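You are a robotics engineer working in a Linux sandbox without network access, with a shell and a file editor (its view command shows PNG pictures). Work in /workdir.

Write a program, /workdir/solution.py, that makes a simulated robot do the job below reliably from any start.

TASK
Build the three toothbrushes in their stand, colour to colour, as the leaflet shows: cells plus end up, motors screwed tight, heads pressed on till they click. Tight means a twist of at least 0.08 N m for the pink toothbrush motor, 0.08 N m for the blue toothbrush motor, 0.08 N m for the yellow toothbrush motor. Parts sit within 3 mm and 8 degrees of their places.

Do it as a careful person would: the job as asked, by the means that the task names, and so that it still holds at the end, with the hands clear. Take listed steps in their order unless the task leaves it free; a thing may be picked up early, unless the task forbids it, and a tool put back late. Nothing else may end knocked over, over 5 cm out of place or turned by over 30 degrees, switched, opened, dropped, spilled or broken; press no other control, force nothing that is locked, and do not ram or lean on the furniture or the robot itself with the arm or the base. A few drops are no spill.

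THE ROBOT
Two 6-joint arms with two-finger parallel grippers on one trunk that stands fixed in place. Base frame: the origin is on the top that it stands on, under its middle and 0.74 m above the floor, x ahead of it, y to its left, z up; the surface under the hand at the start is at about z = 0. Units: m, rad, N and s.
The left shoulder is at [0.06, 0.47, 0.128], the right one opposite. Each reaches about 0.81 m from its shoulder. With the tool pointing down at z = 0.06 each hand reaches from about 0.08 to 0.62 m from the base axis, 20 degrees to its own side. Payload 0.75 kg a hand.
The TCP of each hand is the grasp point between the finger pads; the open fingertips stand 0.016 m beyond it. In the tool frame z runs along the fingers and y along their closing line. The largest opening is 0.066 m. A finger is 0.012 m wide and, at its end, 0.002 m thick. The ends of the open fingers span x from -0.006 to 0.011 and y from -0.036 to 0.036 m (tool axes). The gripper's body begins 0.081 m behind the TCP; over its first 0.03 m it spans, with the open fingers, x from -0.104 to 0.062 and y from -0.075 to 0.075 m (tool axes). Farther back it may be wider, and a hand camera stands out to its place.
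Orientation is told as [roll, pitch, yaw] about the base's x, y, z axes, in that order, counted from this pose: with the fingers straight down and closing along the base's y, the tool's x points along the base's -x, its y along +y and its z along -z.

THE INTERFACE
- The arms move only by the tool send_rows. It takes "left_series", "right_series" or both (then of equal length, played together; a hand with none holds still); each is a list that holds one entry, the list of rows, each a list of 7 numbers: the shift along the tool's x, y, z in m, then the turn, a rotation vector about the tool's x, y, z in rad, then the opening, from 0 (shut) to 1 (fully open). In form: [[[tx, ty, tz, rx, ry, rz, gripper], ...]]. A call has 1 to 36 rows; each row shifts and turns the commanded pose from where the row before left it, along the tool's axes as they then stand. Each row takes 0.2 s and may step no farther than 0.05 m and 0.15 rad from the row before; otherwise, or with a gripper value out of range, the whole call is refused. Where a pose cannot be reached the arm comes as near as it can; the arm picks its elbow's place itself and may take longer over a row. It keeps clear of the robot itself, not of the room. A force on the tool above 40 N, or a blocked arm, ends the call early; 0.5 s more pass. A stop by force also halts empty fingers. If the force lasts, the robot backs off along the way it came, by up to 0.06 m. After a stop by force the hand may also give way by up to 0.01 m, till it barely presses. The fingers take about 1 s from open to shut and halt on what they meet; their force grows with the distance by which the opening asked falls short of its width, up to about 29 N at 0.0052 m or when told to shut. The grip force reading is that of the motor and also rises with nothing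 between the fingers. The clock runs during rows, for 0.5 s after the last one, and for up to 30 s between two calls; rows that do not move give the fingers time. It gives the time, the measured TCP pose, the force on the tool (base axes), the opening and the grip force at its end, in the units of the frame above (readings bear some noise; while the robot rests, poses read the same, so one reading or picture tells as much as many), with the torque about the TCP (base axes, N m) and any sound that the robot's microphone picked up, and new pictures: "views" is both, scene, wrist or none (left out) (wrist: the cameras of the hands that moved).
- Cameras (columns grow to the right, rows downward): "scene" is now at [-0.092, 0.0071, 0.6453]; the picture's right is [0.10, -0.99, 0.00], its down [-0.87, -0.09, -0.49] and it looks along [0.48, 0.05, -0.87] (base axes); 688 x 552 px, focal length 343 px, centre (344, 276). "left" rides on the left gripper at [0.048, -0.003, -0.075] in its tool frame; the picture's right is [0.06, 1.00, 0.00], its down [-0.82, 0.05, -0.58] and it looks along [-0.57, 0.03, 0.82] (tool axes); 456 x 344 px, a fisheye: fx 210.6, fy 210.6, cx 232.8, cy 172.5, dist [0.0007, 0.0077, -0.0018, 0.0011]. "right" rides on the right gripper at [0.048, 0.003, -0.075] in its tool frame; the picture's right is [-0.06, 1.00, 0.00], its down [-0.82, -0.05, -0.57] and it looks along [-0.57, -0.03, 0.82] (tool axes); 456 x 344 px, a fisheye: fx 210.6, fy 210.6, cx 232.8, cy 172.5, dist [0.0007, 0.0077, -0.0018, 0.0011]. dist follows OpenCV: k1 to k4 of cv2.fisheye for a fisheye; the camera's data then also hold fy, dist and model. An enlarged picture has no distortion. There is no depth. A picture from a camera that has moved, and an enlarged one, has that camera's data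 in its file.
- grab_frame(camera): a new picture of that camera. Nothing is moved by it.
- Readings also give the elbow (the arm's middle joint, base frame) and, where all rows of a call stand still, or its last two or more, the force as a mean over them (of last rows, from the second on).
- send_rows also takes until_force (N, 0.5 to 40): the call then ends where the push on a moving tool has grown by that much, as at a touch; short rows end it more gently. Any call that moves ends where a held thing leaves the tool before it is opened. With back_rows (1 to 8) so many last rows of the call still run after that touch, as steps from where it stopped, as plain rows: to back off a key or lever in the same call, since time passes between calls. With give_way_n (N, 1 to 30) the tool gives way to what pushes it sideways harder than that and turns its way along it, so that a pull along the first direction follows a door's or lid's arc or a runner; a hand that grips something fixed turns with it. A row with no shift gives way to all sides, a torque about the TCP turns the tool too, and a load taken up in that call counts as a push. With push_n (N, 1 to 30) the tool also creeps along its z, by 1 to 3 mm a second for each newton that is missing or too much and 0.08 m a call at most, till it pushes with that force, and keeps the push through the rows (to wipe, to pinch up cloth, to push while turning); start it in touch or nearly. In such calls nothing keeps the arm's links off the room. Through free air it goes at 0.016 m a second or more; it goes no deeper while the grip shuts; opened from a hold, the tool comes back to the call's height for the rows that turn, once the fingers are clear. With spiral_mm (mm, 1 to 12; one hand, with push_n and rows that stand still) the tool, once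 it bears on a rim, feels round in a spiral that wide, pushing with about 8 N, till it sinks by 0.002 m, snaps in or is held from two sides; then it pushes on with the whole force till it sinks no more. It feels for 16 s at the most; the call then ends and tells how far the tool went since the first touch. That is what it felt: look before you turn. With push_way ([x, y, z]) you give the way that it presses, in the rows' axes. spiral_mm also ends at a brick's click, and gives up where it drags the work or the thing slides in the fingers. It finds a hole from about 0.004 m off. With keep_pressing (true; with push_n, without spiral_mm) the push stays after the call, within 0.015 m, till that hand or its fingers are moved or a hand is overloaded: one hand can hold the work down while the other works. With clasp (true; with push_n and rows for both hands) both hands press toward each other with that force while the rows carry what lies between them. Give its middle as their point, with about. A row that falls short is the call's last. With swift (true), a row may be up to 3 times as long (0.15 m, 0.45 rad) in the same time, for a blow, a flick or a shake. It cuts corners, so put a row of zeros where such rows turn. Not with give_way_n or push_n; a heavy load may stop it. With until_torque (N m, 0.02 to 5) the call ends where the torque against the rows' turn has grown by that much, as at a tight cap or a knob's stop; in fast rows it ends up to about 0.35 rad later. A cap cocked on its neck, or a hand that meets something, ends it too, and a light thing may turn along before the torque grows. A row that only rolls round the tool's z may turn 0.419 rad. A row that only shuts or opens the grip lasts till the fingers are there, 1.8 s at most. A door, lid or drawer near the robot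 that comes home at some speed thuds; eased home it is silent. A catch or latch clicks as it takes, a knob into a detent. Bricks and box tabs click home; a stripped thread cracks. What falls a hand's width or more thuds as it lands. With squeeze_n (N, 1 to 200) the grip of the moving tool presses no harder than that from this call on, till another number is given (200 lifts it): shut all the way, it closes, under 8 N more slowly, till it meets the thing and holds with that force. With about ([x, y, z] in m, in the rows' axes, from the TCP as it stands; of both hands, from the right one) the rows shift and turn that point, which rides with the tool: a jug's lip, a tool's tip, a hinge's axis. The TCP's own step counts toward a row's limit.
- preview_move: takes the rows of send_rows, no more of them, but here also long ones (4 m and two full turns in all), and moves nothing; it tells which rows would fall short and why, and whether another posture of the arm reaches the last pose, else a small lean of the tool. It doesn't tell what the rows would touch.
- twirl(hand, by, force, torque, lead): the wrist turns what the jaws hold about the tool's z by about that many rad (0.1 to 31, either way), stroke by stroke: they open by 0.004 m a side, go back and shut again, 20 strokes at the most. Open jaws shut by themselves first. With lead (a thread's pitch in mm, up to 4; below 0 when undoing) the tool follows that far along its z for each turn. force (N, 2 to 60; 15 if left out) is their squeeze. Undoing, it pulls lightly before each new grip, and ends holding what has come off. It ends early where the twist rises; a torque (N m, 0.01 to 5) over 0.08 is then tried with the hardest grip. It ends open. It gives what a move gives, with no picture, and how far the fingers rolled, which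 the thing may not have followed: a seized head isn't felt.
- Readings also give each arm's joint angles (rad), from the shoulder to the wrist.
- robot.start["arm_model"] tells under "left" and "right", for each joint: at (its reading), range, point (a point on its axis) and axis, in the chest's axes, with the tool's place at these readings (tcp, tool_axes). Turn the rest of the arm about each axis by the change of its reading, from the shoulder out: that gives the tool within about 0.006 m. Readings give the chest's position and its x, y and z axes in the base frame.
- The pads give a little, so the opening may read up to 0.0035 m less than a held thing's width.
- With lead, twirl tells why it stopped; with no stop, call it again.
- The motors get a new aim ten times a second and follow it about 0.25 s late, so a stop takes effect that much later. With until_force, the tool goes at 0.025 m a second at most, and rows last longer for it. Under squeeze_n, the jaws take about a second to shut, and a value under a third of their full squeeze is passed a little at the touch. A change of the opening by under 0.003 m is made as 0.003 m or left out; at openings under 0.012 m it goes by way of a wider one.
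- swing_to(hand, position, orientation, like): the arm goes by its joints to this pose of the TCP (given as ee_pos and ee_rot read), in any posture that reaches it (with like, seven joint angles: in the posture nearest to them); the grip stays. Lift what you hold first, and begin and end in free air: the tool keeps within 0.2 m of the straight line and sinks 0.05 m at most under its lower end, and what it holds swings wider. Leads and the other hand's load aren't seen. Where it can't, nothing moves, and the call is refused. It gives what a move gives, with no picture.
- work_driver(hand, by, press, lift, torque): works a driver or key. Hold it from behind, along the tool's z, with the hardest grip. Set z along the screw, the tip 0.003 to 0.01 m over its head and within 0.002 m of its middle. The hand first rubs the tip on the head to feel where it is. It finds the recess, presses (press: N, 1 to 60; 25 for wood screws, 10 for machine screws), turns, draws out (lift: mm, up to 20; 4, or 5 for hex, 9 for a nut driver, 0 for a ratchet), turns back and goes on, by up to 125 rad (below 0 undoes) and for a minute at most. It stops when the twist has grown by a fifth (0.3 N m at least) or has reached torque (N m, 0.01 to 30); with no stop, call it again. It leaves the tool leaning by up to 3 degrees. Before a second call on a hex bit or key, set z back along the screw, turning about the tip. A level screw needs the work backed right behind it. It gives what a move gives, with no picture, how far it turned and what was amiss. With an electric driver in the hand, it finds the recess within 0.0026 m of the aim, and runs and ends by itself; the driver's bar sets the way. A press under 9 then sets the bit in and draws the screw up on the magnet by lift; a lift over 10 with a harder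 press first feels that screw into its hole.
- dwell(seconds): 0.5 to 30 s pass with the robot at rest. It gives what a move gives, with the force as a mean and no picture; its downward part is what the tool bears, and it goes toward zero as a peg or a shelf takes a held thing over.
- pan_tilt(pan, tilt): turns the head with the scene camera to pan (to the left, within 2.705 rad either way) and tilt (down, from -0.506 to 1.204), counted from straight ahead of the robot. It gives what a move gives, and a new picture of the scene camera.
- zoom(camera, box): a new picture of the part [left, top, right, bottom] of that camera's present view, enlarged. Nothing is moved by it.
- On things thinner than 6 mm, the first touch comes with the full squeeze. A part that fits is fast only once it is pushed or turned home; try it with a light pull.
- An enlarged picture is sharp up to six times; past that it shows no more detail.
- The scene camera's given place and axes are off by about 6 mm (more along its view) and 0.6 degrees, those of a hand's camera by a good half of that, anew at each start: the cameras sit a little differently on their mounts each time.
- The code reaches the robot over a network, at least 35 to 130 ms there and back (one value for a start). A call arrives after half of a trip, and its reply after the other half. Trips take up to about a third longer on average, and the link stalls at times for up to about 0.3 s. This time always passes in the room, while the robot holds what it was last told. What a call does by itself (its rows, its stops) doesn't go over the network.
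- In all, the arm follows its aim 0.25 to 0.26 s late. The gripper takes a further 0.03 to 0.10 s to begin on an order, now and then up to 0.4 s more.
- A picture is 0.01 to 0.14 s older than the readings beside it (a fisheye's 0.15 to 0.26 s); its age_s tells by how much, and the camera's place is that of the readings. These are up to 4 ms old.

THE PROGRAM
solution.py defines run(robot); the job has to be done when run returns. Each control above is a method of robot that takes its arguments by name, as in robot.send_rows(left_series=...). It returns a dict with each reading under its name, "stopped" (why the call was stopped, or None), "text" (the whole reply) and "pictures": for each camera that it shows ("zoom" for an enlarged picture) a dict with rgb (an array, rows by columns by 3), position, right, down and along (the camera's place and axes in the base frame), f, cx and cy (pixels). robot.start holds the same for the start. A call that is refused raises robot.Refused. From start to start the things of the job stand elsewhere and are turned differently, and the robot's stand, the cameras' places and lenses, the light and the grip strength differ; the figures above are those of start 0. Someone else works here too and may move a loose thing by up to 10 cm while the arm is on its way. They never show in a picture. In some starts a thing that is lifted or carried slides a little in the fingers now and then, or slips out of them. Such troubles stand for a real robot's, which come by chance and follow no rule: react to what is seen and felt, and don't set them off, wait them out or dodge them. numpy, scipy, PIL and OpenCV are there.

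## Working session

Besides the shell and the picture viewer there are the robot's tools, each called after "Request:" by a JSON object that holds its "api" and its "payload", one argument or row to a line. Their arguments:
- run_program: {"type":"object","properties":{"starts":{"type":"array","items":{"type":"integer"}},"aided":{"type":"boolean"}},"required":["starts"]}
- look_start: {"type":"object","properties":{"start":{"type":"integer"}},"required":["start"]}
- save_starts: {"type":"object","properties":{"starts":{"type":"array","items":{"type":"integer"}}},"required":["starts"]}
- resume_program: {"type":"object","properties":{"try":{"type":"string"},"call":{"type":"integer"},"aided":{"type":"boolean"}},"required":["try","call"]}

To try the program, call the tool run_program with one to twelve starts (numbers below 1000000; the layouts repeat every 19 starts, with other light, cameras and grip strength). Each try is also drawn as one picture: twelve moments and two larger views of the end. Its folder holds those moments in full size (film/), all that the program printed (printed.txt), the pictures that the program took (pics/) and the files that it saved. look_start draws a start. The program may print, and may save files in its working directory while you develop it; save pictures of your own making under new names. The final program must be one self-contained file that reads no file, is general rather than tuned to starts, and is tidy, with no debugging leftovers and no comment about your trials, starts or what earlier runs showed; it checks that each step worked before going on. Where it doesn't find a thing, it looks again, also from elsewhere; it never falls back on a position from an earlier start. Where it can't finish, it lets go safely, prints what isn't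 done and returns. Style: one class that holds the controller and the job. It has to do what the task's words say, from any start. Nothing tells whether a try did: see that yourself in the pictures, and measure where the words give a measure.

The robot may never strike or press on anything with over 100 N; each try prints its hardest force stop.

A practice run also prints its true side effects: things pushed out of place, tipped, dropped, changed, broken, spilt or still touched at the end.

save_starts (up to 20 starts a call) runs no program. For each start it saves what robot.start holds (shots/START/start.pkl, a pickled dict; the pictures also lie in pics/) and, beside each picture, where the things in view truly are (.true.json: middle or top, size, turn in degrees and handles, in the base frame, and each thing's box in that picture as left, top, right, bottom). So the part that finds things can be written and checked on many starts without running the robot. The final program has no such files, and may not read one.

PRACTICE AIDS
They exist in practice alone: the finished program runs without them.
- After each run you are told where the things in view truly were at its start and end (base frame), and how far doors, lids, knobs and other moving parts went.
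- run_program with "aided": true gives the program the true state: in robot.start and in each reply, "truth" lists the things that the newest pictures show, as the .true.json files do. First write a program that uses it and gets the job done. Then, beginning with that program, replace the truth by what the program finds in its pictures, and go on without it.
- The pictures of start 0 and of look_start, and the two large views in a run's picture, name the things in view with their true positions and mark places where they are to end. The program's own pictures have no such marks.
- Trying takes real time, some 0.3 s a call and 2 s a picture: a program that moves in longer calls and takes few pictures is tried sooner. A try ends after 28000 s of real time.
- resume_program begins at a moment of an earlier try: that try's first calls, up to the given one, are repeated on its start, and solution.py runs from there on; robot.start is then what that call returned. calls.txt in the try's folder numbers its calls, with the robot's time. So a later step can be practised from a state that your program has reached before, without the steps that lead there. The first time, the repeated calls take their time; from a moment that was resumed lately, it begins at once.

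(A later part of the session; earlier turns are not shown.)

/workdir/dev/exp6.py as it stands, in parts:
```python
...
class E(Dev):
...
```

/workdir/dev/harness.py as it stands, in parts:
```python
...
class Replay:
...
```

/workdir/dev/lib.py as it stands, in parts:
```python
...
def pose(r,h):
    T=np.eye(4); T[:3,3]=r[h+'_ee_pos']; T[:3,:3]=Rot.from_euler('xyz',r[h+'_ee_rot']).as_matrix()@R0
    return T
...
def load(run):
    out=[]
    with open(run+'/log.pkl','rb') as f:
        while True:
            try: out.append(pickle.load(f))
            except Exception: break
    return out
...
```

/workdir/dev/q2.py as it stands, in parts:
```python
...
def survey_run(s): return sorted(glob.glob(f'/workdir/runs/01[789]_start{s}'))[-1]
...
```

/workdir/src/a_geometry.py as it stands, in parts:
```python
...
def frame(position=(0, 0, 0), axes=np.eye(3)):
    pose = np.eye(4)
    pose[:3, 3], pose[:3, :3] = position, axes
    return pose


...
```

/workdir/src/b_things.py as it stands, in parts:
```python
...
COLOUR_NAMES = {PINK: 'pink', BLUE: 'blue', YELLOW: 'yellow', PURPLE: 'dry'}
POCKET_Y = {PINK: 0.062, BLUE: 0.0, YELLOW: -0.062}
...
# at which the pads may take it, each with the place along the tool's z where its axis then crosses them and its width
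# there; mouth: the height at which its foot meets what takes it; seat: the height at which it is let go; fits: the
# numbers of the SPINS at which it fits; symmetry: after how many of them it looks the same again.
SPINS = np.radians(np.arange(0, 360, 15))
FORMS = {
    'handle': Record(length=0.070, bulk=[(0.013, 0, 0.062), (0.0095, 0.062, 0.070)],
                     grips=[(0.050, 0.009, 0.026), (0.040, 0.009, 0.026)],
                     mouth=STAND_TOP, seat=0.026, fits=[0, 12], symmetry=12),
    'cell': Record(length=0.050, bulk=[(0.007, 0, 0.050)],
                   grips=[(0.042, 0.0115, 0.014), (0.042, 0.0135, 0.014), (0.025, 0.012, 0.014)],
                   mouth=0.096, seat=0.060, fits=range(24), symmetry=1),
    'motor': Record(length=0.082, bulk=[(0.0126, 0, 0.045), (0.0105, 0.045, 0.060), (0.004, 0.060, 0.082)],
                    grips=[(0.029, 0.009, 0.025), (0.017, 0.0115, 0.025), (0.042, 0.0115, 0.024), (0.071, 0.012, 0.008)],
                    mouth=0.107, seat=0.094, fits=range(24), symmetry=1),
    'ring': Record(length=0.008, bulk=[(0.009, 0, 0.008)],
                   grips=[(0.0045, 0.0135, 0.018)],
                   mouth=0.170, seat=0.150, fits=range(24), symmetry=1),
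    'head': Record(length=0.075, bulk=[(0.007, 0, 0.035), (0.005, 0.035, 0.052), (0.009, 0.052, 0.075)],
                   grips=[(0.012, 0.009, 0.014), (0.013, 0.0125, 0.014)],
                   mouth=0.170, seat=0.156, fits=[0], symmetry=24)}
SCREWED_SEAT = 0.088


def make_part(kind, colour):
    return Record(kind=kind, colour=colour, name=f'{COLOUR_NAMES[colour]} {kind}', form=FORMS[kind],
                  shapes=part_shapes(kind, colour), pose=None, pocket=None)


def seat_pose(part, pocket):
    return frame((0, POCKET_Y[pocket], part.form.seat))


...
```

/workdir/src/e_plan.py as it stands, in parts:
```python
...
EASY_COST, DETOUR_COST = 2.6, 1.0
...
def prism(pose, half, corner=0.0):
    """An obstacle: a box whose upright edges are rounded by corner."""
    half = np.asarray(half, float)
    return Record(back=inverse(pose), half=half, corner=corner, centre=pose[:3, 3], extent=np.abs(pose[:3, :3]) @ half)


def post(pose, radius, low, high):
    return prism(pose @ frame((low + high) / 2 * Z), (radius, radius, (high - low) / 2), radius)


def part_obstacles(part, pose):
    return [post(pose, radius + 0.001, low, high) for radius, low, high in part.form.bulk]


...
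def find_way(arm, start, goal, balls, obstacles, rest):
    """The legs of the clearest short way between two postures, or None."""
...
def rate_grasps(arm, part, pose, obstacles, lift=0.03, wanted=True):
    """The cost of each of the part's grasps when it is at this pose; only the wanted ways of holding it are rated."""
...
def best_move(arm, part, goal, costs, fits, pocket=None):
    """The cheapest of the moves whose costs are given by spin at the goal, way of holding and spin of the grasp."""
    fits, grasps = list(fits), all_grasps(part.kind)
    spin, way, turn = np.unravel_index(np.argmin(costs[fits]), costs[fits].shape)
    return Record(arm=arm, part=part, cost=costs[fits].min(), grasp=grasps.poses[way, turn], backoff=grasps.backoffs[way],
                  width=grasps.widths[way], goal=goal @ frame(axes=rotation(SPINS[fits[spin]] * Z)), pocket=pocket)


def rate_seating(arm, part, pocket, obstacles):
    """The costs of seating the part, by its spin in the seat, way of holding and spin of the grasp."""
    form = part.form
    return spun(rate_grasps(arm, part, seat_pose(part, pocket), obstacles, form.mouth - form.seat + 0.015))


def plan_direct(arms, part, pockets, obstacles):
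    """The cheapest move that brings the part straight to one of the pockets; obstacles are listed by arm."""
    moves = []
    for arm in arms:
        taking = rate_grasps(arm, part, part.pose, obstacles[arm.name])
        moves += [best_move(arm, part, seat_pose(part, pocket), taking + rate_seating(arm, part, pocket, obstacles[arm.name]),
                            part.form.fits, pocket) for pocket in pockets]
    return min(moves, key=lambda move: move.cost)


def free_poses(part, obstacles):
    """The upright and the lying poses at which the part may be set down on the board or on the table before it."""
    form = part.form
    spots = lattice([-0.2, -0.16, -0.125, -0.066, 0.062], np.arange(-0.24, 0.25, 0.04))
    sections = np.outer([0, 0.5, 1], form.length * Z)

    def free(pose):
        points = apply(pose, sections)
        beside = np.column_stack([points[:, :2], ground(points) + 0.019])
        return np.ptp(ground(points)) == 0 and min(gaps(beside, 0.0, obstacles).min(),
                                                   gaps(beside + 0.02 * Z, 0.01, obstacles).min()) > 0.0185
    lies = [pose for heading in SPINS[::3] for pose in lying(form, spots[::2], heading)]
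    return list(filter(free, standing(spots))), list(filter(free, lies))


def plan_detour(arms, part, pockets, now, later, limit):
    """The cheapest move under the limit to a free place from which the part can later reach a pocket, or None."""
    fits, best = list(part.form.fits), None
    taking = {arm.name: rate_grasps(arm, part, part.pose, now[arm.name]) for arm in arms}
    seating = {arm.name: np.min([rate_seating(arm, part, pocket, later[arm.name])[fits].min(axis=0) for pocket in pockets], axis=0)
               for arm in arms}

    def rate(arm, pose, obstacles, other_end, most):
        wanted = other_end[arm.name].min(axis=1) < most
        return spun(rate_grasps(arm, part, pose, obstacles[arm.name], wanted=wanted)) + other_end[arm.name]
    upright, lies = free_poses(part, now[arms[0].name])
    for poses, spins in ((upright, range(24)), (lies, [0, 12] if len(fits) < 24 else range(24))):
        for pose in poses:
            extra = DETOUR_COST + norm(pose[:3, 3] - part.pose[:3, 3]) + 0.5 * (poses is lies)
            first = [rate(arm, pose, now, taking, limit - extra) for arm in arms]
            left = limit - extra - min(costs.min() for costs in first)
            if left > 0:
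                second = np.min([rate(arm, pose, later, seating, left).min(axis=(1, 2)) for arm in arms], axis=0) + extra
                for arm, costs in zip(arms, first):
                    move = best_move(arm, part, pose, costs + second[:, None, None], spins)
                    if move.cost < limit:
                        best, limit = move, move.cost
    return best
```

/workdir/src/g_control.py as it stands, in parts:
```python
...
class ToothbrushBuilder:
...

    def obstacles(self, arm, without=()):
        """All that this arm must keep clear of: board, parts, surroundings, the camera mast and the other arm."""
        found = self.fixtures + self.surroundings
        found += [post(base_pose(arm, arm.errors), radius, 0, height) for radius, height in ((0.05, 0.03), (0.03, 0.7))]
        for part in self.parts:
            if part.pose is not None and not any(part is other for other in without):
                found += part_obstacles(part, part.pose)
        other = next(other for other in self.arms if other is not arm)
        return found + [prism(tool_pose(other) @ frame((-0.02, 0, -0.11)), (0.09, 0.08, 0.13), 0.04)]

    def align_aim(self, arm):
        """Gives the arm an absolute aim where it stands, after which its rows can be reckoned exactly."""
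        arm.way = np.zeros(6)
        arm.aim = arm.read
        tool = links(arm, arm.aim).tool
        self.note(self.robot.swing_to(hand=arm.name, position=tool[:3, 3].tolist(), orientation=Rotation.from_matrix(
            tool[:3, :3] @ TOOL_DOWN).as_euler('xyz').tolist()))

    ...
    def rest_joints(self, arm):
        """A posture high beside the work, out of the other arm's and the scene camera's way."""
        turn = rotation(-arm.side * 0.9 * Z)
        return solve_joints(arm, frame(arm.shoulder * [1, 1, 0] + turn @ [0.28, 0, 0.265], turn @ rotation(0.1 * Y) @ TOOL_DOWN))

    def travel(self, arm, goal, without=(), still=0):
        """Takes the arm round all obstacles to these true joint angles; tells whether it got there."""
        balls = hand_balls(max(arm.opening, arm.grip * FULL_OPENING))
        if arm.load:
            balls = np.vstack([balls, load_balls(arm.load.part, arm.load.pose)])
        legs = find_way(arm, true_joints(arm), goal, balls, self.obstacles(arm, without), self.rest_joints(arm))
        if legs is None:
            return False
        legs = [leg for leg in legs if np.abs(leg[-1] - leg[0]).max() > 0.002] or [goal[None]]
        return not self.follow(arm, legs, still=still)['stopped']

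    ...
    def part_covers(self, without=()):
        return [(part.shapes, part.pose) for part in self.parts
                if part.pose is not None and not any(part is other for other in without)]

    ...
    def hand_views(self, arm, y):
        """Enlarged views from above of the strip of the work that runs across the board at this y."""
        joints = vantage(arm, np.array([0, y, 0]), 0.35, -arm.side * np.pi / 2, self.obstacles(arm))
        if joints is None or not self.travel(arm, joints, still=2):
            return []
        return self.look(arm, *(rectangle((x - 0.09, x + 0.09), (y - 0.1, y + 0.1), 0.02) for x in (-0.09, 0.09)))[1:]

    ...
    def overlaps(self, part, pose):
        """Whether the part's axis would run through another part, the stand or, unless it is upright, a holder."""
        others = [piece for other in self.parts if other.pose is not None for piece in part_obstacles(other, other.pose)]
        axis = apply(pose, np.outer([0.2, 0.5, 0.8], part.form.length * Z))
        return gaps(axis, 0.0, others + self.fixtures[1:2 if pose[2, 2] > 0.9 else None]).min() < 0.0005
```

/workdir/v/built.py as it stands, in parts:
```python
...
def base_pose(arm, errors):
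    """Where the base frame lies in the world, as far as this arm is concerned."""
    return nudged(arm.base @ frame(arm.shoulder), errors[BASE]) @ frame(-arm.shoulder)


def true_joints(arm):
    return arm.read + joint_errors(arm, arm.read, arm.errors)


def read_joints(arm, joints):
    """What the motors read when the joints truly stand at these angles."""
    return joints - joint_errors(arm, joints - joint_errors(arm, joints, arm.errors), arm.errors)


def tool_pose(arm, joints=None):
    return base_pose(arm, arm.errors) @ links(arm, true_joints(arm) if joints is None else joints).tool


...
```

```bash
cd /workdir; python3 - <<'E'
p='src/b_things.py'; s=open(p).read()
s=s.replace("# there; mouth: the height at which its foot meets what takes it; seat: the height at which it is let go; fits: the\n# numbers of the SPINS at which it fits; symmetry: after how many of them it looks the same again.",
"# there; mouth, seat and home: the heights of its foot where it meets what takes it, where it is let go and where it\n# ends; fits: the numbers of the SPINS at which it fits; symmetry: after how many of them it looks the same again.")
for a,b in (("seat=0.026,","seat=0.026, home=0.026,"),("seat=0.060,","seat=0.060, home=0.057,"),("seat=0.094,","seat=0.094, home=0.088,"),("seat=0.150,","seat=0.150, home=0.148,"),("seat=0.156,","seat=0.156, home=0.156,")): s=s.replace(a,b)
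s=s.replace("SCREWED_SEAT = 0.088\n","KINDS = list(FORMS)\n")
s=s.replace("pose=None, pocket=None)","pose=None, pocket=None, tries=0)")
s=s.replace('''def seat_pose(part, pocket):
    return frame((0, POCKET_Y[pocket], part.form.seat))
''','''def over_pocket(pocket, height):
    return frame((0, POCKET_Y[pocket], height))
''')
open(p,'w').write(s)
p='src/e_plan.py'; s=open(p).read()
s=s.replace('''def part_obstacles(part, pose):
    return [post(pose, radius + 0.001, low, high) for radius, low, high in part.form.bulk]''','''def part_obstacles(form, pose):
    return [post(pose, radius + 0.001, low, high) for radius, low, high in form.bulk]''')
s=s.replace("seat_pose(part, pocket), obstacles, form","over_pocket(pocket, form.seat), obstacles, form")
old=s[s.index("def plan_direct"):s.index("def free_poses")]
s=s.replace(old,'''def plan_direct(arms, part, pockets, obstacles):
    """The cheapest move that brings the part straight to one of the pockets, and the least cost of taking it."""
    moves, least = [], np.inf
    for arm in arms:
        taking = rate_grasps(arm, part, part.pose, obstacles)
        least = min(least, taking.min())
        moves += [best_move(arm, part, over_pocket(pocket, part.form.seat),
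                            taking + rate_seating(arm, part, pocket, obstacles), part.form.fits, pocket) for pocket in pockets]
    return min(moves, key=lambda move: move.cost), least


''')
s=s.replace("now[arm.name]","now").replace("later[arm.name]","later").replace("obstacles[arm.name]","obstacles").replace("now[arms[0].name]","now")
s=s.replace('''    upright, lies = free_poses(part, now)
''','''    upright, lies = free_poses(part, now)
    least = min(costs.min() for costs in seating.values())
''').replace("taking, limit - extra) for arm in arms]","taking, limit - extra - least) for arm in arms]").replace("            if left > 0:","            if left > least:")
open(p,'w').write(s)
p='src/g_control.py'; s=open(p).read()
old=s[s.index("    def obstacles(self"):s.index("    def align_aim")]
s=s.replace(old,'''    def known_parts(self, without=()):
        return [part for part in self.parts if part.pose is not None and not any(part is other for other in without)]

    def obstacles(self, without=()):
        """All that the arms must keep clear of: the board, its surroundings, the camera mast and the parts."""
        mast = frame(np.mean([base_pose(arm, arm.errors)[:3, 3] for arm in self.arms], axis=0) * [1, 1, 0])
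        return (self.fixtures + self.surroundings + [post(mast, 0.045, 0, 0.03), post(mast, 0.03, 0, 0.7)]
                + [piece for part in self.known_parts(without) for piece in part_obstacles(part.form, part.pose)])

''')
s=s.replace('''        legs = find_way(arm, true_joints(arm), goal, balls, self.obstacles(arm, without), self.rest_joints(arm))
''','''        hands = [prism(tool_pose(other) @ frame((-0.02, 0, -0.11)), (0.09, 0.08, 0.13), 0.04)
                 for other in self.arms if other is not arm]
        legs = find_way(arm, true_joints(arm), goal, balls, self.obstacles(without) + hands, self.rest_joints(arm))
''')
s=s.replace("self.obstacles(arm))","self.obstacles())")
s=s.replace('''        return [(part.shapes, part.pose) for part in self.parts
                if part.pose is not None and not any(part is other for other in without)]''','''        return [(part.shapes, part.pose) for part in self.known_parts(without)]''')
s=s.replace("[piece for other in self.parts if other.pose is not None for piece in part_obstacles(other, other.pose)]","[piece for other in self.known_parts() for piece in part_obstacles(other.form, other.pose)]")
open(p,'w').write(s)
E
cat > src/i_job.py <<'E'
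    # Deciding --------------------------------------------------------------------------------------------------------

    def open_pockets(self, part):
        filled = [other.pocket for other in self.parts if other.kind == part.kind]
        return [pocket for pocket in POCKET_Y if pocket not in filled and part.colour in (pocket, PURPLE)]

    def obstacles_later(self, part):
        """What may be in the part's way when its turn comes: the steps before it and its own in the other pockets."""
        earlier = KINDS[:KINDS.index(part.kind)]
        seats = [(kind, pocket) for pocket in POCKET_Y for kind in earlier + [part.kind] * (part.colour not in (pocket, PURPLE))]
        return (self.obstacles([part] + [other for other in self.parts if other.kind in earlier])
                + [piece for kind, pocket in seats for piece in part_obstacles(FORMS[kind], over_pocket(pocket, FORMS[kind].home))])

    def choose_move(self, kind):
        """The next move of this step, or None. A part that the work would shut in is first laid out in the open."""
        moves = []
        for part in self.known_parts():
            if part.pocket is not None:
                continue
            pockets, now, later = self.open_pockets(part), self.obstacles([part]), self.obstacles_later(part)
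            move, taking = plan_direct(self.arms, part, pockets, later)
            cost_later = min(move.cost, 20)
            if part.kind == kind:
                move, _ = plan_direct(self.arms, part, pockets, now)
                if move.cost > EASY_COST:
                    move = plan_detour(self.arms, part, pockets, now, later, min(move.cost - 0.3, 15)) or move
                moves.append((move.cost - 2 * max(cost_later - move.cost, 0), move))
            elif move.cost > EASY_COST:
                if min(rate_grasps(arm, part, part.pose, now).min() for arm in self.arms) < taking - 0.3:
                    move = plan_detour(self.arms, part, pockets, now, later, min(move.cost - 0.3, 15))
                    moves += [(move.cost - 100, move)] if move else []
        return min((pair for pair in moves if np.isfinite(pair[1].cost)), key=lambda pair: pair[0], default=(0, None))[1]
E
cat > dev/p1.py <<'E'
from q2 import *
os.chdir('/workdir/v')
def setup(s):
    b=E(Replay(survey_run(s)),io.StringIO(),pickle.load(open(f'/workdir/v/state_{s}.pkl','rb')))
    for p in b.parts: p.form=FORMS[p.kind]; p.tries=0
    for a in b.arms: a.read=read_joints(a,b.rest_joints(a))
    return b
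if __name__=='__main__':
  for s in map(int,sys.argv[1:]):
    b=setup(s); out=[]; t0=time.process_time()
    for kind in FORMS:
        for n in range(12):
            todo=[p for p in b.parts if p.kind==kind and p.pocket is None]
            if not todo: break
            m=b.choose_move(kind)
            if m is None:
                out+=[f'{p.name}=NONE' for p in todo]
                for p in todo: p.pocket=b.open_pockets(p)[0]; p.pose=over_pocket(p.pocket,p.form.home)
                break
            p=m.part; T=m.goal@m.grasp
            tag=f"{COLOUR_NAMES[m.pocket if m.pocket is not None else p.colour][0]}{p.kind[:2]}={m.arm.name[0].upper()}{np.degrees(np.arccos(-m.grasp[2,2])):.0f}{'s'*int(m.width<.01)}:{m.cost:.1f}"
            if m.pocket is None: tag='['+tag+f"@{m.goal[0,3]*1000:.0f},{m.goal[1,3]*1000:.0f}{'lie' if m.goal[2,2]<0.5 else ''}]"
            if m.cost>1.5 or m.pocket is None: out.append(tag)
            p.pose=m.goal.copy(); p.pocket=m.pocket
            if m.pocket is not None: p.pose[2,3]=p.form.home
        out.append('|')
    print(s,f'{time.process_time()-t0:.0f}s',*out,flush=True)
E
export OMP_NUM_THREADS=1; (python3 dev/q2.py 1 2 3 6 0 4 5 7 9 & python3 dev/q2.py 8 10 17 18 11 12 13 14 15 16; wait) >/dev/null; (timeout 460 python3 dev/p1.py 0 1 2 3 4 5 6 7 8 9 > v/p1a.txt & timeout 460 python3 dev/p1.py 10 11 12 13 14 15 16 17 18 > v/p1b.txt; wait); cat v/p1a.txt v/p1b.txt
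```

```text
0 35s bha=L47:1.6 | | bmo=R72:2.7 [pmo=R90:3.9@-125,-201lie] ymo=R72s:3.9 | pri=R12:1.7 bri=L12:2.9 | phe=R24:2.6 |
1 58s | pce=L47:3.1 yce=L36:4.3 | bmo=L72:1.6 pmo=R47:2.8 ymo=R58:2.9 | pri=L0:3.2 yri=R0:3.7 | [phe=R12:2.0@-66,-160] |
2 25s [bmo=R90:4.1@-119,-120lie] | | [pmo=R90:4.1@-119,-200lie] | bri=R12:1.6 yri=R0:1.6 | phe=R12:2.0 |
3 33s [bmo=R90:3.6@-159,-160lie] | | ymo=R72:1.6 pmo=R58s:2.9 | [bri=R130:6.4@-196,-240lie] bri=R47:1.8 | phe=R24:2.4 |
4 20s | | pmo=R47:2.8 ymo=R72:1.7 | yri=R12:1.5 | phe=R12:2.0 |
5 34s [bmo=R90s:6.6@-119,-120lie] | | pmo=R72:2.9 | bri=R12:2.3 [yri=R110:4.2@-197,-157lie] yri=R47:1.8 | phe=R12:2.5 |
6 32s [pri=R72:6.9@-196,-80lie] | | [bmo=R90:5.7@-131,-91lie] ymo=R90s:3.7 | pri=R47:1.8 | phe=R12:2.1 |
7 35s [bmo=R90:3.1@-119,-200lie] | | [pmo=R110:4.1@-119,120lie] ymo=R90:2.6 | | [phe=R0:2.7@-125,-200] |
8 25s | yce=R36:2.4 | pmo=R90s:4.9 | [yri=R110:4.0@-197,-157lie] yri=R47:1.8 bri=R0:1.9 | [phe=R12:1.8@-66,160] |
9 28s [bha=L110:4.4@-175,135lie] bha=L47:1.7 | | [pmo=R110:4.0@-119,120lie] bmo=R72:2.5 | bri=R0:3.2 | phe=R12:1.7 |
10 29s [bmo=R72:4.7@-119,-120lie] | | [pmo=R110:3.2@-171,-211lie] ymo=R72:2.3 | bri=R0:2.5 | phe=R12:2.4 |
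11 41s [bmo=R90:3.1@-131,-91lie] [dce=L110:7.9@-142,182lie] bha=L47:1.9 | yce=L47:3.2 | | yri=R36:4.1 | phe=R12:2.0 |
12 36s [bmo=R90:3.1@-131,-91lie] | [dce=L47:4.5@-66,200] | [pmo=R110:3.6@-131,-171lie] pmo=R47:1.5 ymo=R72:1.8 | | phe=R12:2.5 |
13 26s [bmo=L58s:6.5@-66,-160] | yce=L36:2.2 | pmo=R47s:2.0 ymo=R90:2.0 | yri=R12:2.2 | [phe=R12:1.9@-125,-120] |
14 19s bha=L47:2.1 | | | bri=R24:3.0 | phe=R12:2.5 |
15 30s [bha=L90:3.2@-160,155lie] | | pmo=R90s:3.1 | | |
16 47s | | bmo=R72:2.5 pmo=R47:1.6 | | phe=R12:1.9 |
17 35s [bmo=R90:3.5@-131,-91lie] | | [pmo=R72:4.2@-131,-229lie] ymo=R72:1.9 | yri=R90:4.2 | phe=R12:1.8 |
18 29s [bmo=R90:3.2@-171,-189lie] | | [pmo=R90:3.9@-159,-240lie] | | phe=R12:2.5 |
```

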